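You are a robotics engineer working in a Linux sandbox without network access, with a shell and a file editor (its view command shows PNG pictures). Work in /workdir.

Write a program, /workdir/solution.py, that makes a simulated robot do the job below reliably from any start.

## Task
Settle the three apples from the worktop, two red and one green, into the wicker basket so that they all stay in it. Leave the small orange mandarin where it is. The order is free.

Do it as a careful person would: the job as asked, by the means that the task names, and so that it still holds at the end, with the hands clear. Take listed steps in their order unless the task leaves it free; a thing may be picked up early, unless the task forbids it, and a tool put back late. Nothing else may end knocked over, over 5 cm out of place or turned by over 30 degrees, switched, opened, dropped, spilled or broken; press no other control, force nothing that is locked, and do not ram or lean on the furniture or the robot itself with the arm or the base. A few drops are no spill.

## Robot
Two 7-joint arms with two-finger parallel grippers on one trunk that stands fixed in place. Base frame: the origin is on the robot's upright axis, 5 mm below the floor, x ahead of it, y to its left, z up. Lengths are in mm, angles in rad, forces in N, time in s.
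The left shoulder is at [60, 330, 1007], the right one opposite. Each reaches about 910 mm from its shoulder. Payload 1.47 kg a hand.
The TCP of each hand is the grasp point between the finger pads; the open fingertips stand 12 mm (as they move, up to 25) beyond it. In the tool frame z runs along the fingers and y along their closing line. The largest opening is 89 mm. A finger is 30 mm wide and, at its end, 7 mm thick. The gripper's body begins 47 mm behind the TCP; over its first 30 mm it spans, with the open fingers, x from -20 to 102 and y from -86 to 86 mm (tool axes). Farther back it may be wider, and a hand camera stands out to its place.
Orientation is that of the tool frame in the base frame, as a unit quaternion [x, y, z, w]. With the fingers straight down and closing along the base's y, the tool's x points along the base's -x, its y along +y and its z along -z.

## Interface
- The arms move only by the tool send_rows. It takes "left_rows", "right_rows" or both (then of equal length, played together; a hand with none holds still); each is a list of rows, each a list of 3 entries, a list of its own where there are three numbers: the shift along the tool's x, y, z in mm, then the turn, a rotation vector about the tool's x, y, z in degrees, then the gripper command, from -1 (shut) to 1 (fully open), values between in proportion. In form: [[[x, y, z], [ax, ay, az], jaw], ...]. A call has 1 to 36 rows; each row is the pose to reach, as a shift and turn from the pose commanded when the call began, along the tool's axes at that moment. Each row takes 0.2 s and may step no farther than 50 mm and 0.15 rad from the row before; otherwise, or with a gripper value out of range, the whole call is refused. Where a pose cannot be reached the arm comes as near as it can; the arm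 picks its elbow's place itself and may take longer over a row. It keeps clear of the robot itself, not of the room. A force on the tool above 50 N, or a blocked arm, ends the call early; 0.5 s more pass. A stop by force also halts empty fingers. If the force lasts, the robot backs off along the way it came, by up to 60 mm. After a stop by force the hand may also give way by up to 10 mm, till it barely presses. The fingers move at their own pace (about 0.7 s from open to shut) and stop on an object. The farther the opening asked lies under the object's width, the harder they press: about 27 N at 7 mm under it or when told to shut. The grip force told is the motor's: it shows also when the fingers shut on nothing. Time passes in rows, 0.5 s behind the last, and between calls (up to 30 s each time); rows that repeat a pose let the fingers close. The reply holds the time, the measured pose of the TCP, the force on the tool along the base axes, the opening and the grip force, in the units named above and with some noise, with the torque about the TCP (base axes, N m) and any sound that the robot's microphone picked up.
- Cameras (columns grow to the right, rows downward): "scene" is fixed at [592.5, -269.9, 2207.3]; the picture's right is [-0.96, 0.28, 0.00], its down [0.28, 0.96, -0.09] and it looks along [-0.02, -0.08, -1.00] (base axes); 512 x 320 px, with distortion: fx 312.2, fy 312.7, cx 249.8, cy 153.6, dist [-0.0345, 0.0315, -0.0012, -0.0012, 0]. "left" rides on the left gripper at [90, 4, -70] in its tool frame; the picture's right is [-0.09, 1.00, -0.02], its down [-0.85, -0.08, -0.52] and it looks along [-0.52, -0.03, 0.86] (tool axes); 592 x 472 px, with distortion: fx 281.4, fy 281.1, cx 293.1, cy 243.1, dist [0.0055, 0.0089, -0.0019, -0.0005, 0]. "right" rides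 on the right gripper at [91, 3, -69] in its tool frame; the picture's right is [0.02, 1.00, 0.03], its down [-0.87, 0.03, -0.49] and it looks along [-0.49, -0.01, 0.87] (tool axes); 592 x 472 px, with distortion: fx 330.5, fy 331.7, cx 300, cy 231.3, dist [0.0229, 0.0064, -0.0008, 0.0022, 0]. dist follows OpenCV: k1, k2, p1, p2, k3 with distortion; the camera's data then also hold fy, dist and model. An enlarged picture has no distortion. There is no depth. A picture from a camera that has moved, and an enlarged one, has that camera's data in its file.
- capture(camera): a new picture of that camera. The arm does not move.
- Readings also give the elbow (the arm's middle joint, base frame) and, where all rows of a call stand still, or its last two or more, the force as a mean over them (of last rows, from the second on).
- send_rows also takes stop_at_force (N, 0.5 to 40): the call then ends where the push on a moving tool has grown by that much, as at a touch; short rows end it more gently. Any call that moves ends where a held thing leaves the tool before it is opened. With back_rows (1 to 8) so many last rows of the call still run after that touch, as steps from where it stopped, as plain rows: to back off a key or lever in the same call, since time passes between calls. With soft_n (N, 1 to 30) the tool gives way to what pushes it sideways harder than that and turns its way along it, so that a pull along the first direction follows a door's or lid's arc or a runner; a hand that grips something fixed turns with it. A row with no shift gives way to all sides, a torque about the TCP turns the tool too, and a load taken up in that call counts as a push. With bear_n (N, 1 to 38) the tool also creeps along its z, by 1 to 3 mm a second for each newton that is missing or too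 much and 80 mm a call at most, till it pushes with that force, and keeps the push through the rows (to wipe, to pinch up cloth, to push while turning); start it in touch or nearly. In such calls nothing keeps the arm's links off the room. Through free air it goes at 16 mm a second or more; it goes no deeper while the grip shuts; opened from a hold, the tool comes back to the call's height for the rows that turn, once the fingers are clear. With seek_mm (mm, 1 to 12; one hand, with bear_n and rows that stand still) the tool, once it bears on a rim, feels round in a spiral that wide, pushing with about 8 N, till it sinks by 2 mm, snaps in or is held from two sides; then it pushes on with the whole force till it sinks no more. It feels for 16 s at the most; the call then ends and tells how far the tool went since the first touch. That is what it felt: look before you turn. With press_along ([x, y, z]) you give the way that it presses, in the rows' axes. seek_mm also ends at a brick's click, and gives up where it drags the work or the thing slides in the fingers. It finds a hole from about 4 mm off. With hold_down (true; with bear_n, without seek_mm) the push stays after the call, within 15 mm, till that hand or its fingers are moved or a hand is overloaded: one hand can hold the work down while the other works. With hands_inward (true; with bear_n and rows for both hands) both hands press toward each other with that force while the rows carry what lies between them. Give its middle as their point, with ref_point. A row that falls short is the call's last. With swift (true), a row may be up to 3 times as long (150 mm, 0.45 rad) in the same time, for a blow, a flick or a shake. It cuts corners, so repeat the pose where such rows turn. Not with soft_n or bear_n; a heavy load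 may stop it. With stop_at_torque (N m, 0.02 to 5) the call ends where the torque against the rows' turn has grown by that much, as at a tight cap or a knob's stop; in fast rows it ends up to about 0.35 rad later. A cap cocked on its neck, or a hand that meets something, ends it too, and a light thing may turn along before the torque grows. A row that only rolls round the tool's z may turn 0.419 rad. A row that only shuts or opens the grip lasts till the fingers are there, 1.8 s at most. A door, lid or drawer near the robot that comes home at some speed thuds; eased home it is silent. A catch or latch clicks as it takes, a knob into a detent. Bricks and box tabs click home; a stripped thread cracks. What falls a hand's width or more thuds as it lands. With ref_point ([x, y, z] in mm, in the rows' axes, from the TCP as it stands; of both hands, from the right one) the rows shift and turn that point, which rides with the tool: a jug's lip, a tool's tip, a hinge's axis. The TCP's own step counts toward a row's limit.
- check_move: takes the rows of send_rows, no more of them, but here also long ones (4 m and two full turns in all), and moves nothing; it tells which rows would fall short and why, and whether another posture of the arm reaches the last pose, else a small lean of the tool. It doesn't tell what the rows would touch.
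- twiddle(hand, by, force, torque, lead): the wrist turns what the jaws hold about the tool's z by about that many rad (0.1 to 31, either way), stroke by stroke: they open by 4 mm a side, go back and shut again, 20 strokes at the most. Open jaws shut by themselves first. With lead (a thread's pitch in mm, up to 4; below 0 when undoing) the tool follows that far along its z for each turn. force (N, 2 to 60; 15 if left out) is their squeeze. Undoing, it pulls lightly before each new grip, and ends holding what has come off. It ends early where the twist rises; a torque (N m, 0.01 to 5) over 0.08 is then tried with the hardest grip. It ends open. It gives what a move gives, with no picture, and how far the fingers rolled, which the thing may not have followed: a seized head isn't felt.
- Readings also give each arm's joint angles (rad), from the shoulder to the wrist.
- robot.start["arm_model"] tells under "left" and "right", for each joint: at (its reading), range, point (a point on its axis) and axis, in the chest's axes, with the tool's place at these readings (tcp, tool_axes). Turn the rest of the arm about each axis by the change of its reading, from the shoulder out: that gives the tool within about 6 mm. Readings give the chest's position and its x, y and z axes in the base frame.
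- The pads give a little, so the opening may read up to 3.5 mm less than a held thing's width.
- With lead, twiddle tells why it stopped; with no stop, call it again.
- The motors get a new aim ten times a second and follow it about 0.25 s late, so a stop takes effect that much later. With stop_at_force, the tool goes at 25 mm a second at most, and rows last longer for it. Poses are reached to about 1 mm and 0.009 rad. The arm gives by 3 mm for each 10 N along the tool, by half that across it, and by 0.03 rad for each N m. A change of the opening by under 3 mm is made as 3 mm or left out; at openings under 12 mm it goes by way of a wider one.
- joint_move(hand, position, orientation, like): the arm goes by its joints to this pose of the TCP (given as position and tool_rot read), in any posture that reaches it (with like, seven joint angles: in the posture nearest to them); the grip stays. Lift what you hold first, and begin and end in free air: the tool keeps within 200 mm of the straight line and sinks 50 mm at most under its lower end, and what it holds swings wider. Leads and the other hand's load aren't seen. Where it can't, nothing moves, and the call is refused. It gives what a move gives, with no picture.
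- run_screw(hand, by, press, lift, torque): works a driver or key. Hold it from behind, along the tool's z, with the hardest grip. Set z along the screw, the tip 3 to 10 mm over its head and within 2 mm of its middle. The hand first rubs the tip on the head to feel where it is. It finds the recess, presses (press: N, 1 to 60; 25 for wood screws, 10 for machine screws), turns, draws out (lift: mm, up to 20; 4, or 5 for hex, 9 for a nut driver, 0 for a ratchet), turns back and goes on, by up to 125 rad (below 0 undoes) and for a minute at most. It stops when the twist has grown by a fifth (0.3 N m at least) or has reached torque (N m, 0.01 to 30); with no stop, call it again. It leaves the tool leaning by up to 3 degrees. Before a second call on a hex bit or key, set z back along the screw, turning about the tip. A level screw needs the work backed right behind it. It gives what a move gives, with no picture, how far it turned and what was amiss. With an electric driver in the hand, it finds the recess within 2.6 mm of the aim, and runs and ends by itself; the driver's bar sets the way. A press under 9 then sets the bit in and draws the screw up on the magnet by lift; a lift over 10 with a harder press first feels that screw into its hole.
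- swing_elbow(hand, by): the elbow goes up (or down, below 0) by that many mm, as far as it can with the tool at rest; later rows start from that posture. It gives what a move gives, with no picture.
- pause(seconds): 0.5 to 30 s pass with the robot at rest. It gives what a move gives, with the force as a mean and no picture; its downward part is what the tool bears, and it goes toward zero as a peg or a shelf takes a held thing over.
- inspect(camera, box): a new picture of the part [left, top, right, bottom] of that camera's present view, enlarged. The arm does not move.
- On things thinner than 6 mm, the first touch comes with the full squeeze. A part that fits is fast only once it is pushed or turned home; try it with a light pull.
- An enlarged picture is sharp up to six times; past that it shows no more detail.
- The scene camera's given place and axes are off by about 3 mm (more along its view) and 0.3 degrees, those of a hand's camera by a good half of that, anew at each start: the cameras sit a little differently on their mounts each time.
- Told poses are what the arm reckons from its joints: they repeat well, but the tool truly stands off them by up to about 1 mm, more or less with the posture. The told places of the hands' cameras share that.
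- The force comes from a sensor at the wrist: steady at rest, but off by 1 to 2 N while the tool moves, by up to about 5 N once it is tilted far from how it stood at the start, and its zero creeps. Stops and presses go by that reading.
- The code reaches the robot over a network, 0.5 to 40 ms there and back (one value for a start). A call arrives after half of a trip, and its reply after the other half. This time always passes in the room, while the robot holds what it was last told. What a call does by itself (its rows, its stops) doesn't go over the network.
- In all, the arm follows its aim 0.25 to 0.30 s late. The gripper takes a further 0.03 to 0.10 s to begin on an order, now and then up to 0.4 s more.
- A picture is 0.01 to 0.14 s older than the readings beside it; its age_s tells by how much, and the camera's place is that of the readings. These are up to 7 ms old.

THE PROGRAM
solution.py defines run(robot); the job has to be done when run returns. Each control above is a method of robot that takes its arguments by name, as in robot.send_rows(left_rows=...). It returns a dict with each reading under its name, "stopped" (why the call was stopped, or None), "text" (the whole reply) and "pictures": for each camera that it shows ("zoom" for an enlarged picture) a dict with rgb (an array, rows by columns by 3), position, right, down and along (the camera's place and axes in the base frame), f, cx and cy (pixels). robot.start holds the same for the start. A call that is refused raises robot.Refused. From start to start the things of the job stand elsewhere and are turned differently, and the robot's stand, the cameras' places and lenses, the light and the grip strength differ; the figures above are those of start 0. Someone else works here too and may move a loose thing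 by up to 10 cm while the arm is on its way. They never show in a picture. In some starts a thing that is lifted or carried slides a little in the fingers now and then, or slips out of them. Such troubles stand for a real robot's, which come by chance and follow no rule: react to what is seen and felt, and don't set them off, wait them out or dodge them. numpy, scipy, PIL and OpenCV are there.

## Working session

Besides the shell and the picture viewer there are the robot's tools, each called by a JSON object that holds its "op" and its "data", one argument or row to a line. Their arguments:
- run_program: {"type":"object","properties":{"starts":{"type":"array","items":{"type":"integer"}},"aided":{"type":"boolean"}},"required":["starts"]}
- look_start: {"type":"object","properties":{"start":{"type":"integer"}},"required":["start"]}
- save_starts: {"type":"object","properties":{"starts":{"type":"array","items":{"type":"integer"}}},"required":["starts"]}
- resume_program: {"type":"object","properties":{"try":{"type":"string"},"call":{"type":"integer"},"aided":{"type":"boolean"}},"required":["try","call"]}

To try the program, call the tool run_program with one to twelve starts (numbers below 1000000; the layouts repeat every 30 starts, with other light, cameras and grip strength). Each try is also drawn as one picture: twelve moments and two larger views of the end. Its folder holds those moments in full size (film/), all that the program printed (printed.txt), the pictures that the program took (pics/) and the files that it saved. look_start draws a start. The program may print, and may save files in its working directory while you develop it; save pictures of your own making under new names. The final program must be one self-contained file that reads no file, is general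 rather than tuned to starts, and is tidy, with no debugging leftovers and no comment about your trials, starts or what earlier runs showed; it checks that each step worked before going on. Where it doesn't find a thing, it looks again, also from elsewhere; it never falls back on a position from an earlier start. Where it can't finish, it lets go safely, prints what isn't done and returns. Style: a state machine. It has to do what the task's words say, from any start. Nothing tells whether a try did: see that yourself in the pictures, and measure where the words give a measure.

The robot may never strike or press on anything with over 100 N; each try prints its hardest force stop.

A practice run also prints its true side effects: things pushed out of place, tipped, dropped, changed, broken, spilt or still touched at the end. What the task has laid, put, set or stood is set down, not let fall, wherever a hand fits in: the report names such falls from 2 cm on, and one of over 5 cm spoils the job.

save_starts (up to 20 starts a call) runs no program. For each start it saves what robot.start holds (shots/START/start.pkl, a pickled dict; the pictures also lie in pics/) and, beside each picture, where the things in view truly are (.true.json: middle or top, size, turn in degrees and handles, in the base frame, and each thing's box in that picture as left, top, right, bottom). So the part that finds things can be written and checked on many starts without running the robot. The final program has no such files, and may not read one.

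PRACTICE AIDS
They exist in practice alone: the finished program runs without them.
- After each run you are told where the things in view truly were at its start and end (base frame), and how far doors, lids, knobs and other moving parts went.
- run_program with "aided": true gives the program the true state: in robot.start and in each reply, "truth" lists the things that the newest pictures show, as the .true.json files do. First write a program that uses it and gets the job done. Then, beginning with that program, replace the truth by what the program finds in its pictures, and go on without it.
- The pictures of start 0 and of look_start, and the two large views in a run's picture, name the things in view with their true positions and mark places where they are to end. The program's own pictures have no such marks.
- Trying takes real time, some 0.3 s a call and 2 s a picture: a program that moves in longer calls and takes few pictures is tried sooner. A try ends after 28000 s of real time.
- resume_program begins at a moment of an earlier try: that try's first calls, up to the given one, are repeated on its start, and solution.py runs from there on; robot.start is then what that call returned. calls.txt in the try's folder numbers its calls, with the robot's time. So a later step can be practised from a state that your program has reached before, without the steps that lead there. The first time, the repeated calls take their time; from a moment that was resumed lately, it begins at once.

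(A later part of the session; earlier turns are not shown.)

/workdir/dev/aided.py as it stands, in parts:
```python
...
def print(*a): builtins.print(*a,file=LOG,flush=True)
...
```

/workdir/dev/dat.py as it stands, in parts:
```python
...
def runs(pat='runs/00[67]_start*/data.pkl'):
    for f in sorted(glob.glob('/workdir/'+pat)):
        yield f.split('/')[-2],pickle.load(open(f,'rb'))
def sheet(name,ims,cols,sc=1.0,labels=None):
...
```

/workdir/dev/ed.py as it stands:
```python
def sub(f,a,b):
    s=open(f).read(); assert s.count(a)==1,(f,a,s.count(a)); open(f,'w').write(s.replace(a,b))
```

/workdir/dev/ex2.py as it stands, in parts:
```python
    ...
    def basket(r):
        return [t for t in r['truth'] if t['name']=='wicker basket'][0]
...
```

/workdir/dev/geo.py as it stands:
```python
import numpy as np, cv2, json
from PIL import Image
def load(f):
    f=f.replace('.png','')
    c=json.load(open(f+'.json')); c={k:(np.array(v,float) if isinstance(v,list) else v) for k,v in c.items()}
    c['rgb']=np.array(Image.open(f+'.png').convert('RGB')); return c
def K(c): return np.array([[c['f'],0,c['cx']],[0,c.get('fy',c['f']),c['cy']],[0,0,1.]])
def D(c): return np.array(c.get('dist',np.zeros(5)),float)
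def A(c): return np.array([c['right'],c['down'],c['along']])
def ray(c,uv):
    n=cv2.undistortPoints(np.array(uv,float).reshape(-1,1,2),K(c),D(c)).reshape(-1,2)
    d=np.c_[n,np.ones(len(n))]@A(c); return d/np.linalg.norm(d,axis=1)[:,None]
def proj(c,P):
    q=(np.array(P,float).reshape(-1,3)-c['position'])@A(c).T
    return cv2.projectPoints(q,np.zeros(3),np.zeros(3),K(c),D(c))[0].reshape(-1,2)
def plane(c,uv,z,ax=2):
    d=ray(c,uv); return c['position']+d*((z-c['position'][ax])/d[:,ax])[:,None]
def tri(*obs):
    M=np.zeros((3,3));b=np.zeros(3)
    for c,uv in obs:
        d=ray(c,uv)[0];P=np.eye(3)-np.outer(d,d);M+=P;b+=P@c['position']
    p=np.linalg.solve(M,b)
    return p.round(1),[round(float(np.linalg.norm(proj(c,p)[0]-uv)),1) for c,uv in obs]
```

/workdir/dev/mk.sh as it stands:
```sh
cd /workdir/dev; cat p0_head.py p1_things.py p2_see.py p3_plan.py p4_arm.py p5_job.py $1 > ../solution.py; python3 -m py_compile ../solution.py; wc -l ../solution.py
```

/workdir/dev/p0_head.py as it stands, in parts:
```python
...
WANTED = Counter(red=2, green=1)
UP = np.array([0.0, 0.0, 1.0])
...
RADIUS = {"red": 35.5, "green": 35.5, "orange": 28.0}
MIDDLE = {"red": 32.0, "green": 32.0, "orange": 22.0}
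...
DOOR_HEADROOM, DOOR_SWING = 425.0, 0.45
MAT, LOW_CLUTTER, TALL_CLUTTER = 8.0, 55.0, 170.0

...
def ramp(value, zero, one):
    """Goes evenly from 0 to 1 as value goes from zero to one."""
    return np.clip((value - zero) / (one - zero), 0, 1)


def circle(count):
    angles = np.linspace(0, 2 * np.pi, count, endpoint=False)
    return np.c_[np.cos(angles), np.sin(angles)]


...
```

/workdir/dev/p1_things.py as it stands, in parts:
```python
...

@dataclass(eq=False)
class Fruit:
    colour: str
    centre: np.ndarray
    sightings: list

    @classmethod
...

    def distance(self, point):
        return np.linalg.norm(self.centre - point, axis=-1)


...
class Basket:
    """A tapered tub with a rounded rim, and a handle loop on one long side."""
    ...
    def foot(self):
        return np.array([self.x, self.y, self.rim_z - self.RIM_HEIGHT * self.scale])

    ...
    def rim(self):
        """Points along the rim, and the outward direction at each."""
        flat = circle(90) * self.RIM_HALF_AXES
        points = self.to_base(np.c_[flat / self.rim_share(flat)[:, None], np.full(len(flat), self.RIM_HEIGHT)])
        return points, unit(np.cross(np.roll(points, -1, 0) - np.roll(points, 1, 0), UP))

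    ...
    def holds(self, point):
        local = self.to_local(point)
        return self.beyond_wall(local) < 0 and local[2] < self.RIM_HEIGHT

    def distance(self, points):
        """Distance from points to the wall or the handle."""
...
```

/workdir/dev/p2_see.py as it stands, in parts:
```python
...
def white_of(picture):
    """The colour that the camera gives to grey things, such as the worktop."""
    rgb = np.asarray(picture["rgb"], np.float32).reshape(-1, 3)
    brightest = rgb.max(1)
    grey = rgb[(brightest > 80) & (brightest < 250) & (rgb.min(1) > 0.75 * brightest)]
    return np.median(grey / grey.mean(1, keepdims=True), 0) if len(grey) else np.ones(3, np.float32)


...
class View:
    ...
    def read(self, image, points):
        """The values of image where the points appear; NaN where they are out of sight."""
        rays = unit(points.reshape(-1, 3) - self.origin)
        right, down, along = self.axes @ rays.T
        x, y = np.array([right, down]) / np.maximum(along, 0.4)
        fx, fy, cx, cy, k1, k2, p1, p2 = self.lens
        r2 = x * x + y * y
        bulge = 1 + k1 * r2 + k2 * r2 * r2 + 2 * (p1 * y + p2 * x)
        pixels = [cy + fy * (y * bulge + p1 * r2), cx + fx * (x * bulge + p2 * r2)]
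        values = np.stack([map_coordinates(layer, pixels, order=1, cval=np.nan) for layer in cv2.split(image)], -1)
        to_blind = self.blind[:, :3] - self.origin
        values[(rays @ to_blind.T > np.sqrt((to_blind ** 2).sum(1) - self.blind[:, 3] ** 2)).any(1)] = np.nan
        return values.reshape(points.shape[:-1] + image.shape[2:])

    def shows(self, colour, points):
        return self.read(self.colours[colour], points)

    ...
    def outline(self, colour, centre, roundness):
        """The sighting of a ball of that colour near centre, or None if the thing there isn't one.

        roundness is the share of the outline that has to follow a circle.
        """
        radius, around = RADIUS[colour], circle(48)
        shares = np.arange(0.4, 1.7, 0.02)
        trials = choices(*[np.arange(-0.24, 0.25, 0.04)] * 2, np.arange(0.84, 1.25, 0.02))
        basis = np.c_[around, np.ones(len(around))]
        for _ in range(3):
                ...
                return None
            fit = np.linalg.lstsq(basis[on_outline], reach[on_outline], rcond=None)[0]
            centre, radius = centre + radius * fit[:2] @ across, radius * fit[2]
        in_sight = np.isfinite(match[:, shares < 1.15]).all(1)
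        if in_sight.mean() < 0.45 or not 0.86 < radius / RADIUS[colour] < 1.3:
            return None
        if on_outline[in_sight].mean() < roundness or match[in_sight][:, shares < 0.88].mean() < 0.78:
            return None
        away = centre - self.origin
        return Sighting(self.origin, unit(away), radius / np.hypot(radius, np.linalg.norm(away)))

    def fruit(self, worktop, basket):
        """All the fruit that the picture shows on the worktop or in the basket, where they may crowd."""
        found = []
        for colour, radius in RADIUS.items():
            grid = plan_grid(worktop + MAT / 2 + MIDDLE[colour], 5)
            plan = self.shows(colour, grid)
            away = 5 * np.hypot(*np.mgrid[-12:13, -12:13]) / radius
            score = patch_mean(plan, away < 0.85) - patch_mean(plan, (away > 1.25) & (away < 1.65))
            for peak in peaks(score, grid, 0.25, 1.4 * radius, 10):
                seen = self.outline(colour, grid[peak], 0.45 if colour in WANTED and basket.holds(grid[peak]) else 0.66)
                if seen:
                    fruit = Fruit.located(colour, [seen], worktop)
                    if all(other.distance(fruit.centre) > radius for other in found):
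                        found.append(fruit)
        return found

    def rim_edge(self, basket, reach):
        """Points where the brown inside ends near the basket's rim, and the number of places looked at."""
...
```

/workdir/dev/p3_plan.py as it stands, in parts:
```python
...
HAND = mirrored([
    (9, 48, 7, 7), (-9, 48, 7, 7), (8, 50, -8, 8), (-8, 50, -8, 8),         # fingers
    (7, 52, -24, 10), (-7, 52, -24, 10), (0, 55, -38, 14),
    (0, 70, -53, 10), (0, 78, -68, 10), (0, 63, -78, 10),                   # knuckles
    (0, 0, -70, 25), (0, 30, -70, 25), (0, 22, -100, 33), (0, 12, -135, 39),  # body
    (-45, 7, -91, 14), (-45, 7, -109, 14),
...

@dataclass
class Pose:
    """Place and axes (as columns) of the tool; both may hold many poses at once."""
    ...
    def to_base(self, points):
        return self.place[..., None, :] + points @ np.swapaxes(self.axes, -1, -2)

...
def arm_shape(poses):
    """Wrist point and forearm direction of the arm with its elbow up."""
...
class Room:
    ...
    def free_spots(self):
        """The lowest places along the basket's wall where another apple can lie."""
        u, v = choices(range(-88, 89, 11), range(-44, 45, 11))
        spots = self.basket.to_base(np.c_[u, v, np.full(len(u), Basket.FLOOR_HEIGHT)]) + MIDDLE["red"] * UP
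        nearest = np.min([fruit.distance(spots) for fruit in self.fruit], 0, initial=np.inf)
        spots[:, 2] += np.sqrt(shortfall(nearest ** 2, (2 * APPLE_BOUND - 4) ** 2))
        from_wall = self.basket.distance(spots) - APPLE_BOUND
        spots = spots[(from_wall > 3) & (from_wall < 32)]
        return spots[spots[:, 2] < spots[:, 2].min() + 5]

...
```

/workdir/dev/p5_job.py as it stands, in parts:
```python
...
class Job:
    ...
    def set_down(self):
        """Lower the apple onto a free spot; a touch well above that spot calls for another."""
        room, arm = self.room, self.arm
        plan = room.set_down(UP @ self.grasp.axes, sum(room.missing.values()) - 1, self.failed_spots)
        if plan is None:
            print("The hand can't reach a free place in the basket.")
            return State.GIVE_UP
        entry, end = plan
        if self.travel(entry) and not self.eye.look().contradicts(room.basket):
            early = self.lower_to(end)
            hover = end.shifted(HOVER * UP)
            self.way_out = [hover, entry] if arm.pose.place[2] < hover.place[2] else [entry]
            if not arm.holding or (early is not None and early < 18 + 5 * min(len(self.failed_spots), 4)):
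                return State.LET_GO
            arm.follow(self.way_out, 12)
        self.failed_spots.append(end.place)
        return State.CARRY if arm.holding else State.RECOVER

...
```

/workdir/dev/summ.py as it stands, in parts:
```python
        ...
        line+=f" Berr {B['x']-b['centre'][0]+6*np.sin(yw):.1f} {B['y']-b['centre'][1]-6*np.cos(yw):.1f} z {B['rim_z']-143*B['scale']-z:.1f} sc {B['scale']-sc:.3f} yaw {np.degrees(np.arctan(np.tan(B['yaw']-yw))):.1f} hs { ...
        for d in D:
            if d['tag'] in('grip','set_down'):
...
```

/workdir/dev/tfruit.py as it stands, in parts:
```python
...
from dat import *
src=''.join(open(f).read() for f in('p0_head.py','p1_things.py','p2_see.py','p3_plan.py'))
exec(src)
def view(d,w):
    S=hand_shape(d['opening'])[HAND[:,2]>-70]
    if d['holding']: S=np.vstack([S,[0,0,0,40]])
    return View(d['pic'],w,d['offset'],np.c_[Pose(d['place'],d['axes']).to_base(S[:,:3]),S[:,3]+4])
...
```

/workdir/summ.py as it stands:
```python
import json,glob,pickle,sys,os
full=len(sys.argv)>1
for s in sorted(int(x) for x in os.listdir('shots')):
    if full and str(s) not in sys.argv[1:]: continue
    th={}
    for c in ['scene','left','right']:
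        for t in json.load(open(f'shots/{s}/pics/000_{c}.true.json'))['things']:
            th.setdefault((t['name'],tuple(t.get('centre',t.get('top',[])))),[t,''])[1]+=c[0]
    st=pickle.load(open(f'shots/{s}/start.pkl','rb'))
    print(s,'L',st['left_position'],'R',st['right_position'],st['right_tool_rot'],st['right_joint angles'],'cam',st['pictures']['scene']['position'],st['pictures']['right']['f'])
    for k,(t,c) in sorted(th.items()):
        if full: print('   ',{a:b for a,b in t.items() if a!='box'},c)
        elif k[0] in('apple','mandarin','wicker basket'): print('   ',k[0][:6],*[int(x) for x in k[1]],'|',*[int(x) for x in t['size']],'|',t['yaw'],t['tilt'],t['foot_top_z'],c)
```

```bash
cd /workdir && python3 dev/summ.py 019; grep -B1 -A9 SET_DOWN$ runs/019_start43/log.txt | cut -c1-200 | sed -n 12,60p; echo; grep -A5 SET_DOWN$ runs/019_start44/log.txt | cut -c1-200
```

```text
019_start16 n25 early [10, 6, 6] jm 2 el 0 chk 3 off [ 1.9 -1.1] h (-1,)
019_start19 n25 early [12, 7, 8] jm 1 el 1 chk 3 off [1.5 3.9] h (1, -1)
019_start31 n25 early [14, 1, 11] jm 1 el 0 chk 3 off [ 3.5 -1.1] h (-1,)
019_start34 n25 early [4, 6, 6] jm 1 el 0 chk 3 off [ 1.9 -1.8] h (-1,)
019_start37 n25 early [8, 1, 2] jm 2 el 0 chk 3 off [ 2.3 -1.2] h (-1,)
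019_start38 n25 early [16, 7, 8] jm 1 el 0 chk 3 off [0.5 0.4] h (-1,)
019_start39 n25 early [10, 5, 13] jm 1 el 0 chk 3 off [0.5 3.8] h (-1,)
019_start40 n25 early [4, -1, 7] jm 1 el 0 chk 3 off [3.6 1.9] h (-1,)
019_start41 n25 early [9, 7, 10] jm 1 el 0 chk 3 off [0.9 0.2] h (-1,)
019_start42 n25 early [12, 10, 13] jm 1 el 0 chk 3 off [ 0.7 -0.6] h (-1,)
019_start43 n27 early [22, 13, 5, 4] jm 1 el 0 chk 3 off [-0.  -0.8] h (-1,)
019_start44 n33 early [6, -1, 6] jm 1 el 0 chk 3 off [-0.2  1. ] h (-1,)
--
  -> SET_DOWN B [603.8, -792.0, 93.4, 907.8] 1.014 (-1,) [('g', [596, -364, 943]), ('o', [428, -72, 936]), ('r', [633, -137, 946])] 
SET_DOWN
    67.0 send_rows  [572, -817, 1121] w 68.0 F [-0.1, 0.1, -1.7] J [-0.7, 0.7, 0.1, 0.7, -0.4, 1.4, -1.3]  
    pic 12 right 
    74.4 send_rows 3.0 [572, -828, 960] w 68.0 F [-0.4, -0.4, 1.2] J [-0.8, 0.9, 0.1, 0.8, -0.2, 1.3, -1.3]  
    75.6 send_rows 3.0 [572, -828, 960] w 68.0 F [-0.3, 0.3, 0.7] J [-0.8, 0.9, 0.1, 0.8, -0.2, 1.3, -1.3] STOP stopped in row 4 (right hand): the force on the tool changed by as much as was asked; th
  EARLY 13.130976349912657 spot [-33.  33.  39.]
  -> LET_GO B [603.8, -792.0, 93.4, 907.8] 1.014 (-1,) [('g', [596, -364, 943]), ('o', [428, -72, 936]), ('r', [633, -137, 946])] 
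LET_GO
    77.0 send_rows  [573, -828, 960] w 78.4 F [0.1, 0.2, 0.0] J [-0.8, 0.9, 0.1, 0.8, -0.2, 1.4, -1.3]  
    81.0 send_rows  [570, -818, 1121] w 78.4 F [0.2, 0.1, -0.1] J [-0.7, 0.7, 0.0, 0.7, -0.4, 1.4, -1.3]  
--
  -> SET_DOWN B [603.8, -792.3, 93.3, 907.8] 1.014 (-1,) [('r', [567, -844, 944]), ('r', [635, -142, 947]), ('o', [428, -70, 935])] 
SET_DOWN
    111.0 send_rows  [637, -799, 1122] w 70.0 F [-0.2, 0.5, -1.7] J [-0.7, 0.7, 0.1, 0.9, -0.3, 1.1, 1.9]  
    pic 18 right 
    118.4 send_rows 3.0 [638, -801, 958] w 70.0 F [0.1, 0.1, -1.6] J [-0.7, 0.9, 0.1, 0.8, -0.2, 1.2, 1.8]  
    120.1 send_rows 3.0 [638, -802, 952] w 70.0 F [0.2, 0.1, -1.3] J [-0.7, 0.9, 0.2, 0.8, -0.2, 1.2, 1.9] STOP stopped in row 6 (right hand): the force on the tool changed by as much as was asked; th
  EARLY 4.73097634991268 spot [-11. -33.  39.]
  -> LET_GO B [603.8, -792.3, 93.3, 907.8] 1.014 (-1,) [('r', [567, -844, 944]), ('r', [635, -142, 947]), ('o', [428, -70, 935])] 
LET_GO
    121.5 send_rows  [638, -802, 952] w 79.9 F [0.5, -0.3, 0.2] J [-0.7, 0.9, 0.2, 0.8, -0.2, 1.2, 1.9]  
    126.0 send_rows  [637, -800, 1121] w 79.9 F [0.0, -0.1, 0.0] J [-0.7, 0.7, 0.1, 0.9, -0.3, 1.1, 1.9]  
--
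  -> SET_DOWN B [603.7, -792.0, 93.3, 907.8] 1.014 (-1,) [('r', [566, -845, 943]), ('g', [649, -802, 945]), ('o', [436, -65, 936])] 
SET_DOWN
    155.9 send_rows  [587, -734, 1121] w 71.5 F [0.2, -0.3, -1.4] J [-0.8, 0.5, 0.2, 1.0, -0.1, 1.3, 0.1]  
    pic 24 right 
    163.4 send_rows 3.0 [590, -738, 958] w 71.5 F [0.1, 0.0, -1.2] J [-0.8, 0.7, 0.2, 1.1, -0.1, 1.3, 0.1]  
    165.2 send_rows 3.0 [590, -737, 950] w 71.5 F [-0.2, 0.3, 0.4] J [-0.8, 0.7, 0.2, 1.1, -0.1, 1.3, 0.1] STOP stopped in row 7 (right hand): the force on the tool changed by as much as was asked; th
  EARLY 3.6309763499126575 spot [55. 11. 39.]
  -> LET_GO B [603.7, -792.0, 93.3, 907.8] 1.014 (-1,) [('r', [566, -845, 943]), ('g', [649, -802, 945]), ('o', [436, -65, 936])] 
LET_GO
    166.6 send_rows  [590, -737, 950] w 81.6 F [0.0, 0.1, 0.2] J [-0.8, 0.7, 0.2, 1.1, -0.1, 1.3, 0.1]  
    171.2 send_rows  [586, -735, 1121] w 81.6 F [0.1, 0.1, -0.1] J [-0.8, 0.5, 0.2, 1.0, -0.1, 1.3, 0.1]  

SET_DOWN
    43.8 send_rows  [729, -513, 1123] w 71.5 F [-0.3, -0.3, -1.8] J [-0.4, 0.6, 0.2, 0.9, -0.2, 1.3, -1.0]  
    pic 10 right 
  -> CARRY B [749.3, -446.0, 91.2, 900.8] 1.076 (-1,) [('g', [645, -102, 935]), ('o', [495, 57, 927]), ('r', [607, 63, 939])] 
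CARRY
    47.0 send_rows  [634, -426, 1171] w 71.5 F [0.1, -0.2, -1.4] J [-0.4, -0.1, 0.2, 1.8, 0.0, 0.8, -0.0]  
--
SET_DOWN
    51.8 send_rows  [714, -470, 1124] w 71.5 F [-0.2, -0.2, -1.5] J [-0.3, 0.6, 0.2, 0.9, -0.1, 1.5, -0.7]  
    pic 12 right 
    59.6 send_rows 3.0 [714, -471, 952] w 71.5 F [-0.1, -0.1, -1.5] J [-0.3, 0.8, 0.2, 1.0, -0.2, 1.4, -0.7]  
    61.3 send_rows 3.0 [715, -471, 946] w 71.5 F [0.4, -0.2, 0.3] J [-0.3, 0.8, 0.2, 1.0, -0.2, 1.4, -0.7] STOP stopped in row 6 (right hand): the force on the tool changed by as much as was asked; th
  EARLY 5.710180936391566 spot [-22.  33.  37.]
--
SET_DOWN
    95.3 send_rows  [772, -469, 1124] w 70.1 F [0.1, -0.6, -1.7] J [-0.5, 0.6, 0.3, 0.9, 0.2, 1.2, -0.8]  
    pic 18 right 
    103.1 send_rows 3.0 [797, -458, 952] w 70.1 F [0.3, -0.2, -1.6] J [-0.4, 0.8, 0.3, 1.2, 0.2, 0.8, -0.9]  
    105.6 send_rows 3.0 [797, -458, 939] w 70.1 F [0.2, -0.5, 0.5] J [-0.4, 0.8, 0.3, 1.2, 0.2, 0.8, -0.9] STOP stopped in row 10 (right hand): the force on the tool changed by as much as was asked; t
  EARLY -1.4898190636084792 spot [-11. -44.  37.]
--
SET_DOWN
    140.8 send_rows  [724, -363, 1123] w 69.6 F [0.2, -0.2, -1.4] J [-0.2, 0.7, 0.3, 0.8, -0.2, 1.6, 0.9]  
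    pic 24 right 
  -> CARRY B [749.6, -445.8, 91.3, 900.8] 1.076 (-1,) [('r', [714, -475, 938]), ('g', [800, -458, 939]), ('o', [499, 60, 928])] 
CARRY
    143.5 send_rows  [632, -427, 1171] w 69.6 F [0.2, -0.4, -1.4] J [-0.5, -0.1, 0.3, 1.8, 0.1, 0.8, -0.0]  
--
SET_DOWN
    148.3 send_rows  [755, -376, 1123] w 69.6 F [0.0, -0.3, -1.4] J [-0.3, 0.7, 0.3, 0.8, -0.1, 1.4, 1.7]  
    pic 26 right 
  -> CARRY B [749.2, -446.1, 91.3, 900.8] 1.076 (-1,) [('r', [715, -475, 938]), ('g', [800, -458, 939]), ('o', [499, 60, 928])] 
CARRY
    152.3 send_rows  [632, -427, 1170] w 69.6 F [0.1, -0.4, -1.6] J [-0.6, -0.1, 0.4, 1.8, 0.1, 0.8, -0.0]  
--
SET_DOWN
    157.3 send_rows  [725, -503, 1123] w 69.6 F [0.0, -0.2, -1.6] J [-0.4, 0.6, 0.4, 0.9, -0.5, 1.4, -1.5]  
    pic 28 right 
  -> CARRY B [749.8, -445.9, 91.2, 900.8] 1.076 (-1,) [('r', [715, -475, 938]), ('g', [800, -458, 939]), ('o', [499, 60, 928])] 
CARRY
    161.5 send_rows  [633, -427, 1171] w 69.6 F [0.1, -0.5, -1.5] J [-0.6, -0.1, 0.4, 1.8, 0.1, 0.8, -0.0]  
--
SET_DOWN
    164.7 send_rows  [713, -388, 1124] w 69.6 F [-0.1, -0.3, -1.6] J [-0.3, 0.6, 0.4, 0.9, -0.2, 1.5, 0.7]  
    pic 30 right 
    172.5 send_rows 3.0 [712, -388, 952] w 69.6 F [0.3, -0.2, -1.5] J [-0.3, 0.7, 0.4, 1.1, -0.3, 1.4, 0.8]  
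    174.2 send_rows 3.0 [712, -388, 946] w 69.6 F [0.3, -0.2, 0.2] J [-0.3, 0.7, 0.4, 1.1, -0.3, 1.4, 0.8] STOP stopped in row 6 (right hand): the force on the tool changed by as much as was asked; th
  EARLY 6.110180936391544 spot [55. 33. 37.]
```

```bash
cd /workdir && sed -n 14,48p runs/019_start43/log.txt | cut -c1-190; cd dev; cat > /tmp/a.py <<'E'
import sys; sys.path.insert(0,'/workdir/dev')
from tfruit import *
import geo
ims=[];lab=[];R=[]
for n,D in runs('runs/01[569]_start*/data.pkl'):
    w=white_of(D[1]['pic'])
    for i,d in enumerate(D):
        if d['tag']=='set_down':
            v=view(d,w);B=Basket(**d['basket']); e,k=v.rim_edge(B,8); R.append((len(e),int(k)))
            if len(e)<0.75*k:
                p={k:(np.array(v,float) if isinstance(v,list) else v) for k,v in d['pic'].items()}; im=p['rgb'].copy()
                P=B.rim()[0]; P=P[np.isfinite(v.shows('red',P))]
                for q in geo.proj(p,P): cv2.circle(im,tuple(np.int32(q)),3,(0,255,255),-1)
                ims.append(im);lab.append(f'{n} {i} {len(e)}/{k}')
print(sorted(R,key=lambda r:r[1]))
D=dict(runs('runs/019_start43/data.pkl'))['019_start43']
ims=ims[:8]+[D[i]['pic']['rgb'] for i in(7,8,9,10)];lab=lab[:8]+['43']*4
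sheet('a',ims,4,0.7,lab)
E
python3 /tmp/a.py
```

```text
    15.6 send_rows  [430, -710, 1260] w 88.8 F [0.1, -0.1, -0.5] J [-0.5, -0.1, -0.5, 1.6, 0.5, 1.2, -0.9]  
    pic 4 right 
  -> FIND_APPLE B [603.1, -791.6, 92.8, 907.8] 1.014 (-1,) [] [-0.  -0.8]
FIND_APPLE
    19.5 send_rows  [385, -229, 1259] w 88.8 F [-0.2, 0.1, -0.1] J [-0.3, -0.9, 0.3, 2.1, 0.4, 1.3, -0.4]  
    pic 5 right 
    21.9 send_rows  [351, -333, 1107] w 88.8 F [-0.1, 0.0, 0.0] J [-0.4, -1.1, 0.2, 2.6, 0.4, 1.2, -0.3]  
    pic 6 right 
  -> APPROACH B [603.1, -791.6, 92.8, 907.8] 1.014 (-1,) [('r', [453, -334, 943]), ('o', [428, -72, 936]), ('r', [633, -137, 946]), ('g', [597, -359, 945])] 
APPROACH
    24.9 send_rows  [453, -334, 1052] w 88.8 F [0.0, 0.0, -0.2] J [-0.3, -0.3, 0.3, 2.1, 0.1, 1.3, -0.9]  
    pic 7 right 
  -> GRIP B [603.1, -791.6, 92.8, 907.8] 1.014 (-1,) [('r', [454, -330, 943]), ('o', [428, -72, 936]), ('r', [633, -137, 946]), ('g', [597, -359, 945])] 
GRIP
    30.4 send_rows 3.0 [454, -331, 943] w 88.8 F [-0.1, 0.2, 0.0] J [-0.3, -0.2, 0.3, 2.3, 0.1, 1.0, -0.8]  
    pic 8 right 
    32.1 send_rows  [454, -331, 944] w 69.6 F [0.0, 0.0, 0.2] J [-0.3, -0.2, 0.3, 2.3, 0.1, 1.0, -0.8]  
    34.6 send_rows  [454, -330, 1054] w 69.6 F [0.0, 0.2, -1.3] J [-0.3, -0.3, 0.3, 2.1, 0.1, 1.3, -0.9]  
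  -> CARRY B [603.1, -791.6, 92.8, 907.8] 1.014 (-1,) [('o', [428, -72, 936]), ('r', [633, -137, 946]), ('g', [597, -359, 945])] 
CARRY
    38.6 send_rows  [511, -714, 1178] w 69.2 F [0.0, -0.3, -1.9] J [-0.7, -0.0, -0.0, 1.7, -0.0, 0.8, 0.0]  
    pic 9 right 
  -> SET_DOWN B [603.9, -792.0, 93.4, 907.8] 1.014 (-1,) [('g', [596, -365, 944]), ('o', [428, -72, 936]), ('r', [633, -137, 946])] 
SET_DOWN
    44.1 send_rows  [623, -764, 1122] w 68.7 F [-0.1, 0.0, -1.8] J [-0.4, 0.8, -0.0, 0.8, -0.8, 1.5, 1.7]  
    pic 10 right 
    52.0 send_rows 3.0 [598, -860, 976] w 68.0 F [-0.4, -0.2, -2.1] J [-0.6, 0.9, -0.0, 0.9, -0.7, 1.2, 1.7]  
    53.3 send_rows 3.0 [597, -866, 969] w 68.0 F [-0.4, -0.6, 0.2] J [-0.6, 0.9, -0.0, 0.9, -0.7, 1.2, 1.7] STOP stopped in row 4 (right hand): the force on the tool changed by as much as wa
  EARLY 21.73097634991268 spot [-77.  11.  39.]
    57.7 send_rows  [623, -763, 1121] w 68.0 F [-0.2, 0.1, -2.1] J [-0.4, 0.8, -0.1, 0.8, -0.8, 1.4, 1.7]  
  -> CARRY B [603.9, -792.0, 93.4, 907.8] 1.014 (-1,) [('g', [596, -365, 944]), ('o', [428, -72, 936]), ('r', [633, -137, 946])] 
CARRY
    61.2 send_rows  [514, -715, 1178] w 68.0 F [-0.1, 0.1, -1.8] J [-0.7, -0.0, -0.0, 1.7, -0.0, 0.8, 0.0]  
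    pic 11 right 
  -> SET_DOWN B [603.8, -792.0, 93.4, 907.8] 1.014 (-1,) [('g', [596, -364, 943]), ('o', [428, -72, 936]), ('r', [633, -137, 946])] 
[(11, 11), (12, 12), (13, 13), (13, 13), (13, 13), (14, 14), (14, 14), (15, 15), (16, 16), (16, 16), (16, 16), (16, 16), (16, 16), (17, 17), (17, 17), (17, 17), (17, 17), (17, 17), (17, 18), (19, 19), (19, 19), (19, 19), (20, 20), (20, 20), (20, 20), (20, 20), (20, 20), (20, 20), (20, 20), (20, 20), (20, 20), (17, 20), (20, 20), (20, 20), (20, 20), (21, 21), (21, 21), (21, 21), (21, 21), (21, 21), (20, 21), (22, 22), (22, 22), (22, 22), (19, 23), (23, 23), (23, 23), (23, 23), (23, 23), (24, 24), (24, 24), (24, 24), (25, 25), (25, 25), (25, 25), (25, 25), (25, 25), (26, 26), (29, 29), (32, 32), (34, 34), (30, 36), (35, 37), (38, 38), (38, 38), (38, 39), (39, 39), (40, 40), (38, 41), (24, 41), (44, 44), (22, 44), (45, 45), (45, 45), (46, 46), (46, 46), (47, 47), (47, 47), (21, 48), (18, 49), (54, 54), (22, 54), (68, 68)]/tmp/a.py:13: RuntimeWarning: invalid value encountered in cast
  for q in geo.proj(p,P): cv2.circle(im,tuple(np.int32(q)),3,(0,255,255),-1)
```

View /workdir/pics/a.png

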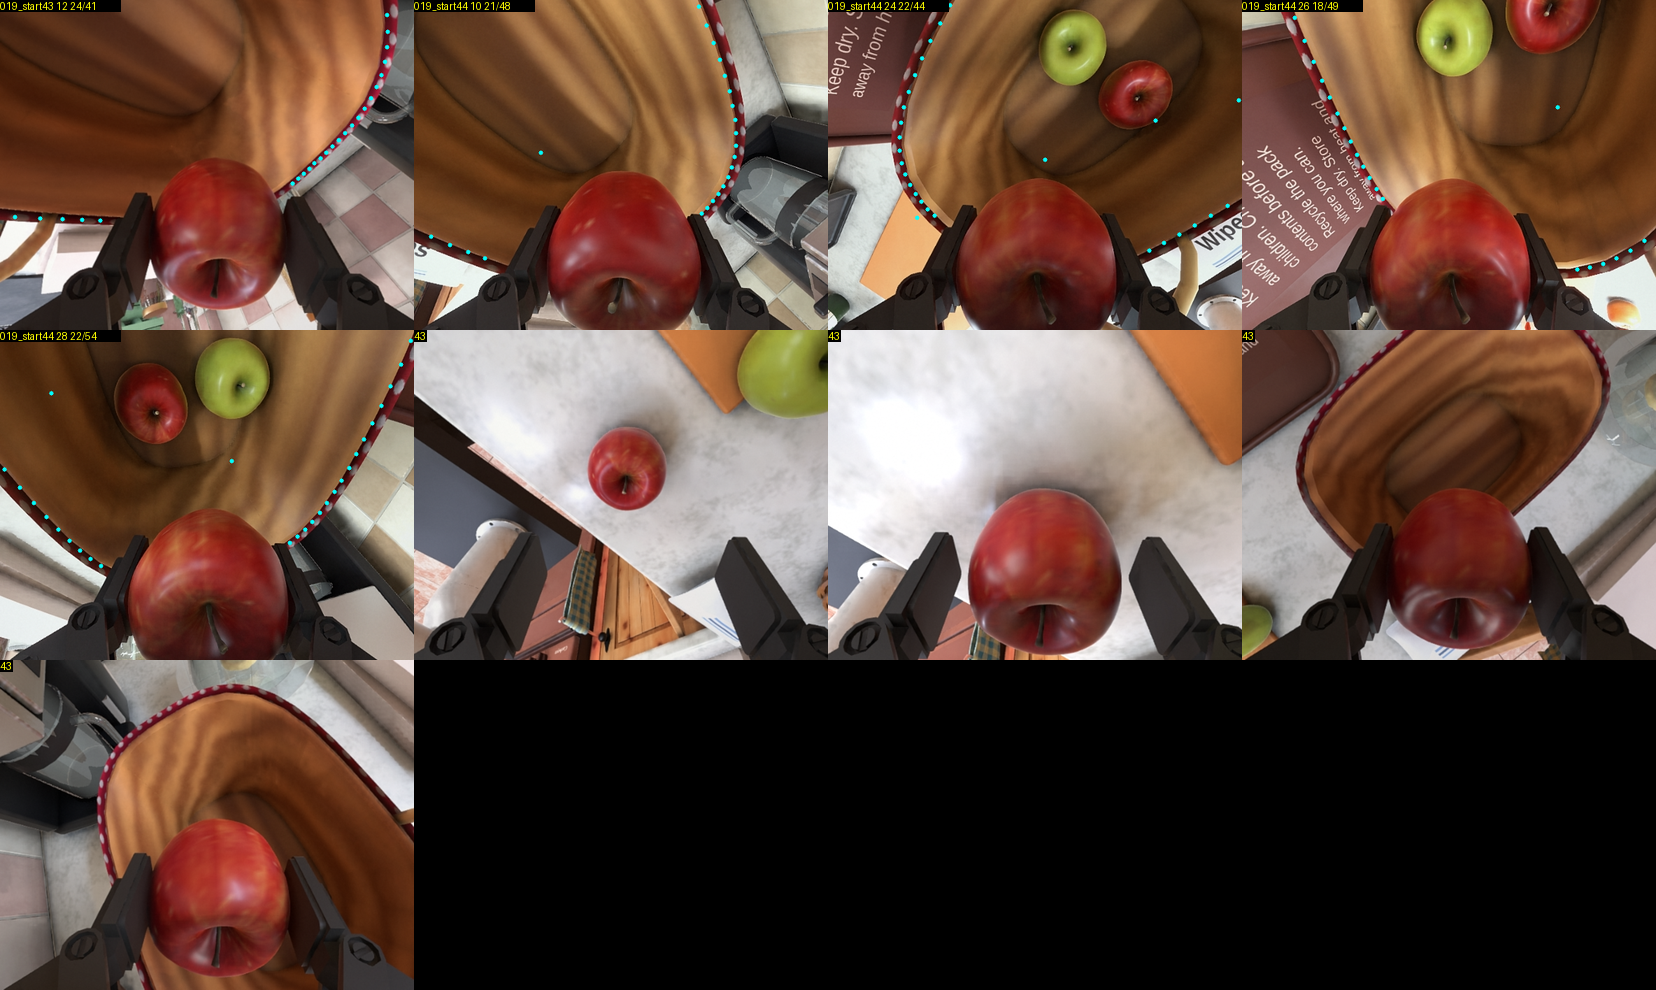

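```bash
cd /workdir/dev && python3 - <<'E'
from ed import sub
sub('p2_see.py','''        values[(rays @ to_blind.T > np.sqrt((to_blind ** 2).sum(1) - self.blind[:, 3] ** 2)).any(1)] = np.nan
''','''        hidden = (rays @ to_blind.T > np.sqrt((to_blind ** 2).sum(1) - self.blind[:, 3] ** 2)).any(1)
        values[hidden | (along < 0.4)] = np.nan
''')
E
cat > tz.py <<'E'
from tfruit import *
import json
def truth(s):
    th={}
    for c in ['scene','left','right']:
        for t in json.load(open(f'/workdir/shots/{s%30}/pics/000_{c}.true.json'))['things']: th[(t['name'],tuple(t['centre']))]=t
    return list(th.values())
if __name__=='__main__':
  out=[]
  for n,D in runs('runs/%s_start*/data.pkl'%sys.argv[1]):
    T=truth(int(n[9:])); w=white_of(D[1]['pic']); top=[t for t in T if t['name']=='wicker basket'][0]['foot_top_z'][0]
    for i,d in enumerate(D):
        if d['tag']!='grip': continue
        B=Basket(**d['basket']); t=min([t for t in T if t['name']=='apple'],key=lambda t:np.linalg.norm(d['place']-t['centre'])); S=[]
        for e in D[:i]:
            if e['tag'] in('find_apple','approach'):
                F=[f for f in view(e,w).fruit(B.foot[2],B) if f.distance(t['centre'])<25]
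                if F: S.append(F[0].sightings[0]); f=F[0]
        c=view(d,w).outline(f.colour,f.centre,0.5)
        out.append(dict(n=n,t=t,top=top,est=B.foot[2],col=f.colour,S=[vars(s) for s in S],c=c and vars(c),axes=d['axes']))
  pickle.dump(out,open('/tmp/tz.pkl','wb'))
E
python3 tz.py '01[569]'; cat > /tmp/b.py <<'E'
import sys; sys.path.insert(0,'/workdir/dev')
from tfruit import *
O=pickle.load(open('/tmp/tz.pkl','rb'))
print('top',{o['n'][9:]:round(float(o['est']-o['top']),1) for o in O}); print(sum(o['c'] is not None for o in O),len(O))
print('mid',np.percentile([o['t']['centre'][2]-o['t']['foot_top_z'][0] for o in O],[0,50,100]), np.percentile([o['t']['size'] for o in O],[0,50,100],axis=0))
def loc(o,S,sz,sr,sb,ss):
    h=o['est']+36
    def m(b):
        e=[(b[2]-h)/sz,(b[3]-35.5)/sr]
        for s in S:
            d=np.linalg.norm(b[:3]-s['origin']); e+=[*(b[:3]-s['origin']-d*s['bearing'])/sb(d),(d*s['spread']-b[3])/ss]
        return e
    return least_squares(m,[*o['t']['centre'],35]).x[:3]
for name,sel in dict(one=lambda o:o['S'][-1:],two=lambda o:o['S'][-2:],all=lambda o:o['S'],close=lambda o:o['S'][-1:]+([o['c']] if o['c'] else []),allc=lambda o:o['S']+([o['c']] if o['c'] else [])).items():
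  for sz,sr,ss in((5,1.2,.8),(10,1.2,.8),(10,1.2,.4)):
    E=np.array([loc(o,sel(o),sz,sr,lambda d:0.7+0.003*d,ss)-o['t']['centre'] for o in O]); Tt=np.array([e@o['axes'] for e,o in zip(E,O)])
    print(name,sz,ss,'z',E[:,2].mean().round(1),E[:,2].std().round(1),E[:,2].min().round(),E[:,2].max().round(),'tool',Tt.mean(0).round(1),Tt.std(0).round(1),np.abs(Tt).max(0).round(1))
E
python3 /tmp/b.py
```

```text
top {'1': -3.2, '8': -0.4, '10': -2.5, '12': 2.4, '14': 0.8, '15': 2.5, '17': 0.0, '18': 0.1, '30': 0.6, '32': -0.1, '33': 2.0, '35': -1.6, '36': 4.3, '7': -0.2, '16': -1.9, '19': -4.3, '31': -0.7, '34': -2.1, '37': -0.8, '38': 2.1, '39': -1.8, '40': 2.4, '41': 2.0, '42': -3.3, '43': 5.8, '44': -0.2}
48 78
mid [30. 32. 34.] [[69. 69. 60.]
 [73. 73. 64.]
 [75. 75. 66.]]
one 5 0.8 z 0.2 3.6 -6.0 9.0 tool [-0.4 -0.5 -0.2] [1.9 1.  3.4] [5.5 2.9 8.8]
one 10 0.8 z 1.3 4.1 -7.0 10.0 tool [ 0.1 -0.5 -1.2] [2.3 1.  3.9] [5.8 2.9 9.3]
one 10 0.4 z 1.5 4.4 -8.0 10.0 tool [ 0.2 -0.5 -1.4] [2.4 1.  4.1] [5.9 2.9 9.7]
two 5 0.8 z 0.5 3.1 -5.0 8.0 tool [-0.2 -0.5 -0.5] [1.4 1.  3.1] [4.2 2.8 7.5]
two 10 0.8 z 1.2 2.9 -5.0 7.0 tool [ 0.  -0.5 -1.1] [1.4 1.  2.9] [4.1 2.8 7.2]
two 10 0.4 z -0.1 4.3 -9.0 8.0 tool [-0.4 -0.4  0.1] [1.6 1.  4.2] [4.8 2.8 9. ]
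all 5 0.8 z 0.3 3.2 -8.0 6.0 tool [-0.3 -0.5 -0.3] [1.4 1.  3.2] [3.9 3.2 7.4]
all 10 0.8 z 0.6 3.2 -8.0 6.0 tool [-0.2 -0.5 -0.6] [1.4 1.1 3.2] [3.7 3.2 7.6]
all 10 0.4 z -0.1 4.4 -9.0 8.0 tool [-0.4 -0.5  0.1] [1.5 1.1 4.4] [4.5 3.2 8.7]
close 5 0.8 z -2.3 5.5 -20.0 7.0 tool [-1.2 -0.3  2.2] [2.8 1.  5.1] [ 8.   2.5 19.1]
close 10 0.8 z -2.1 7.2 -26.0 9.0 tool [-1.2 -0.3  2. ] [3.8 1.  6.7] [11.7  2.5 23.5]
close 10 0.4 z -2.6 9.0 -35.0 9.0 tool [-1.7 -0.3  2.4] [5.  1.  8.2] [18.   2.5 30.9]
allc 5 0.8 z -1.5 3.6 -11.0 6.0 tool [-0.5 -0.4  1.4] [1.5 1.  3.5] [ 3.9  3.2 11.3]
allc 10 0.8 z -1.4 3.9 -11.0 6.0 tool [-0.5 -0.4  1.4] [1.5 1.  3.8] [ 3.7  3.2 11.7]
allc 10 0.4 z -2.3 5.0 -17.0 8.0 tool [-1.  -0.4  2.2] [2.  1.  4.8] [ 6.5  3.2 16.2]
```

```bash
cd /workdir/dev && python3 - <<'E'
from ed import sub
s=open('p1_things.py').read()
a=s.index("@dataclass\nclass Sighting"); b=s.index("    def distance(self, point):")
s=s[:a]+'''@dataclass(eq=False)
class Fruit:
    colour: str
    centre: np.ndarray

'''+s[b:]
open('p1_things.py','w').write(s)
sub('p2_see.py','''"""The sighting of a ball of that colour near centre, or None if the thing there isn't one.''','''"""Middle and radius of a round outline of that colour near centre, or None if there is none.''')
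s=open('p2_see.py').read()
a=s.index("        away = centre - self.origin\n"); b=s.index("    def fruit(self")
s=s[:a]+'''        return centre, radius

    def locate(self, colour, middle, radius, worktop):
        """The fruit with that outline: on the worktop or on something brown, unless its size says otherwise."""
        sight = middle - self.origin
        around = np.c_[middle[:2] + 1.4 * RADIUS[colour] * circle(36), np.full(36, worktop)]
        brown, grey = (np.nansum(self.shows(name, around)) for name in ("brown", "grey"))
        height = worktop + BOARD * ramp(brown / (brown + grey + 0.1), 0.15, 0.4) + MIDDLE[colour]
        by_height, by_size = (height - self.origin[2]) / sight[2], RADIUS[colour] / radius
        return Fruit(colour, self.origin + sight * np.clip(by_height, 0.92 * by_size, 1.08 * by_size))

'''+s[b:]
a=s.index("                seen = self.outline("); b=s.index("                    if all(other.distance")
s=s[:a]+'''                crowded = colour in WANTED and basket.holds(grid[peak])
                outline = self.outline(colour, grid[peak], 0.45 if crowded else 0.66)
                if outline:
                    fruit = self.locate(colour, *outline, worktop)
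'''+s[b:]
s=s.replace("MAT / 2","BOARD / 2")
open('p2_see.py','w').write(s)
sub('p0_head.py','MAT, LOW','BOARD, LOW')
sub('p3_plan.py','''Basket.FLOOR_HEIGHT)]) + MIDDLE["red"] * UP''','''Basket.FLOOR_HEIGHT)]) + RADIUS["red"] * UP''')
sub('p5_job.py','early < 18 + 5','early < 15 + 5')
E
cat > tz.py <<'E'
from tfruit import *
import json
def truth(s):
    th={}
    for c in ['scene','left','right']:
        for t in json.load(open(f'/workdir/shots/{s%30}/pics/000_{c}.true.json'))['things']: th[(t['name'],tuple(t['centre']))]=t
    return list(th.values())
if __name__=='__main__':
  E={}
  for n,D in runs('runs/%s_start*/data.pkl'%sys.argv[1]):
    T=truth(int(n[9:])); w=white_of(D[1]['pic'])
    for i,d in enumerate(D):
        if d['tag'] not in('find_apple','approach'): continue
        B=Basket(**d['basket'])
        for f in view(d,w).fruit(B.foot[2],B):
            if B.holds(f.centre): continue
            e=min([f.centre-t['centre'] for t in T if t['name']==('mandarin' if f.colour=='orange' else 'apple')]+[np.full(3,99)],key=np.linalg.norm)
            if np.linalg.norm(e)>20:
                if f.colour!='orange' or e[0]!=99: print(n,i,f.colour,f.centre.round(),e.round())
            else: E.setdefault((d['tag'],f.colour=='orange',bool(f.distance(d['place'])<125)),[]).append(e)
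  for k,e in E.items(): e=np.array(e); print(k,len(e),e.mean(0).round(1),e.std(0).round(1),e.min(0).round(1),e.max(0).round(1))
E
python3 tz.py '01[569]'; python3 tfruit.py '01[56]' | grep -v orange
```

```text
('find_apple', False, False) 198 [-0.7  0.3  0.8] [2.  1.5 2.6] [-8.5 -7.5 -4.3] [ 3.3  5.  10.3]
('approach', False, True) 78 [-0.6  0.6  0.4] [1.4 1.4 2.4] [-3.5 -2.6 -4.3] [3.1 4.3 6.8]
('find_apple', True, False) 62 [ 0.3 -2.   3.6] [1.6 2.2 2.9] [-2.9 -6.2 -2.6] [ 4.5  2.3 10.6]
('approach', True, False) 11 [ 3.3 -1.7  3.9] [2.6 2.3 3.4] [-0.2 -6.7 -0.6] [8.2 0.9 9.7]
('approach', False, False) 13 [-0.7 -1.9  1.7] [2.  3.3 2.5] [-4.9 -8.3 -2.6] [3.3 1.5 6.8]
329 7
```

```bash
cd /workdir/dev && cat > tclear.py <<'E'
from tz import *
TT={}
for n,D in runs('runs/0[01][567]_start*/data.pkl'):
    for d in D[:8]:
        for t in d.get('truth') or []: TT.setdefault(int(n[9:])%30,{}).setdefault(t['name'],t)
for s in range(20):
    for t in truth(s): TT.setdefault(s,{}).setdefault(t['name'],t)
def box(t,P):
    y=np.radians(t.get('yaw') or 0);A=np.array([[np.cos(y),np.sin(y),0],[-np.sin(y),np.cos(y),0],[0,0,1]])
    return np.linalg.norm(np.maximum(np.abs((P-t['centre'])@A.T)-np.array(t['size'])/2,0),axis=-1)
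print(TT[8]['tea tray'],sorted(TT[8]))
C=[]
for n,D in runs('runs/%s_start*/data.pkl'%sys.argv[1]):
    R={};w0=white_of(D[1]['pic'])
    for i,d in enumerate(D):
        p=Pose(d['place'],d['axes']);w,f=arm_shape(p); P=np.vstack([p.to_base(HAND[:,:3]),w,w-100*f,w-200*f]);r=np.r_[HAND[:,3],65,55,55]
        for k,t in TT[int(n[9:])%30].items():
            if k in('apple','wicker basket') or 'board' in k or 'mat' in k: continue
            g=box(t,P)-r
            if g.min()<R.get(k,(60,))[0]: R[k]=(round(g.min()),d['tag'],i,int(g.argmin()))
        if d['tag'] in('find_apple','approach'):
            e,k=view(d,w0).rim_edge(Basket(**d['basket']),8)
            if k: C.append((len(e),int(k)))
    print(n,R)
print(sorted(C,key=lambda c:c[1]))
E
python3 tclear.py '01[569]'
```

```text
{'name': 'tea tray', 'centre': [911.0, -562.0, 1120.0], 'size': [296.0, 434.0, 5.0], 'yaw': -92.0, 'tilt': 75, 'foot_top_z': [910.0, 1331.0]} ['apple', 'cake dome', 'cake stand', 'chopping board', 'coffee button', 'cola bottle', 'crumpled foil', 'filter basket', 'foil trays box', 'glass coffee pot', 'kitchen scale', 'kitchen scale tare button', 'mandarin', 'milk jug', 'pod drawer', 'raisins pack', 'scone', 'spread tub', 'stick whisk', 'tea tray', 'wafers pack', 'whisk switch', 'wicker basket', 'wipes packet', 'wrapped bacon parcel']Traceback (most recent call last):
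  File "/workdir/dev/tclear.py", line 19, in <module>
    g=box(t,P)-r
      ~~~^^^^^
  File "/workdir/dev/tclear.py", line 10, in box
    return np.linalg.norm(np.maximum(np.abs((P-t['centre'])@A.T)-np.array(t['size'])/2,0),axis=-1)
                                                                          ~^^^^^^^^
KeyError: 'size'
```

```bash
cd /workdir/dev && python3 - <<'E'
from ed import sub
sub('tclear.py',"    return np.linalg.norm(np.maximum","""    if 'size' not in t: return np.full(len(P),999.)
    if t['name']=='tea tray':
        a=A[0]*np.sign(A[0,1]); n=np.cross(a,UP); c,s=np.cos(np.radians(75)),np.sin(np.radians(75)); A=np.array([a,c*n+s*UP,-s*n+c*UP])
    return np.linalg.norm(np.maximum""")
sub('tclear.py',"print(TT[8]['tea tray'],sorted(TT[8]))","print([s for s in TT if 'wafers pack' not in TT[s]],[s for s in TT if 'filter coffee maker' not in TT[s]])")
sub('tclear.py',"for d in D[:8]:","for d in D:")
E
python3 tclear.py '01[569]'
```

```text
[16, 19] [11, 4, 9, 16, 19]
015_start1 {}
015_start8 {'baking tray': (33, 'approach', 20, 27), 'wafers pack': (26, 'grip', 21, 32)}
016_start10 {'wipes packet': (44, 'grip', 8, 9)}
016_start12 {'mandarin': (47, 'grip', 8, 32)}
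016_start14 {'mandarin': (31, 'grip', 20, 8)}
016_start15 {'baking tray': (23, 'grip', 20, 36)}
016_start17 {'wipes packet': (48, 'grip', 8, 31), 'mandarin': (50, 'grip', 14, 11)}
016_start18 {'wipes packet': (59, 'grip', 8, 26)}
016_start30 {'mandarin': (51, 'grip', 20, 11)}
016_start32 {'baking tray': (5, 'grip', 21, 36)}
016_start33 {'wipes packet': (40, 'grip', 8, 33)}
016_start35 {'mandarin': (52, 'grip', 14, 3)}
016_start36 {'baking tray': (4, 'grip', 21, 36)}
016_start7 {'mandarin': (42, 'grip', 20, 13)}
019_start16 {}
019_start19 {'mandarin': (39, 'grip', 20, 13)}
019_start31 {}
019_start34 {}
019_start37 {'mandarin': (42, 'grip', 20, 11)}
019_start38 {'baking tray': (32, 'approach', 19, 27), 'wafers pack': (27, 'grip', 20, 32)}
019_start39 {'wipes packet': (49, 'grip', 9, 26), 'baking tray': (48, 'grip', 21, 36)}
019_start40 {'wipes packet': (41, 'grip', 8, 9)}
019_start41 {'mandarin': (20, 'grip', 8, 6)}
019_start42 {'mandarin': (36, 'grip', 8, 8)}
019_start43 {}
019_start44 {'mandarin': (29, 'grip', 22, 8)}
[(0, 3), (1, 4), (0, 4), (1, 7), (3, 10), (1, 10), (0, 10), (2, 13), (4, 15), (9, 15), (4, 17), (12, 19), (3, 19), (4, 19), (11, 19), (9, 22), (7, 23), (9, 24), (7, 24), (10, 25), (12, 25), (4, 25), (12, 26), (9, 26), (10, 26), (14, 26), (10, 27), (9, 27), (10, 28), (9, 28), (14, 31), (12, 31), (15, 31), (15, 32), (16, 32), (13, 35), (25, 40)]
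```

```bash
cd /workdir/dev && python3 - <<'E'
from ed import sub
sub('tclear.py',"    if t['name']=='tea tray':","    if t['name'] in('tea tray','baking tray'):")
sub('tclear.py',"c,s=np.cos(np.radians(75)),np.sin(np.radians(75))","c,s=np.cos(np.radians(t['tilt'])),np.sin(np.radians(t['tilt']))")
sub('tclear.py',"C=[]","C=[];print(TT[6]['baking tray'])")
sub('tclear.py',"print(sorted(C,key=lambda c:c[1]))","")
E
python3 tclear.py '016' | grep -i tray
```

```text
{'name': 'baking tray', 'centre': [1017.0, -56.0, 1044.0], 'size': [189.0, 277.0, 15.0], 'yaw': -89.0, 'tilt': 81, 'foot_top_z': [905.0, 1182.0]}
```

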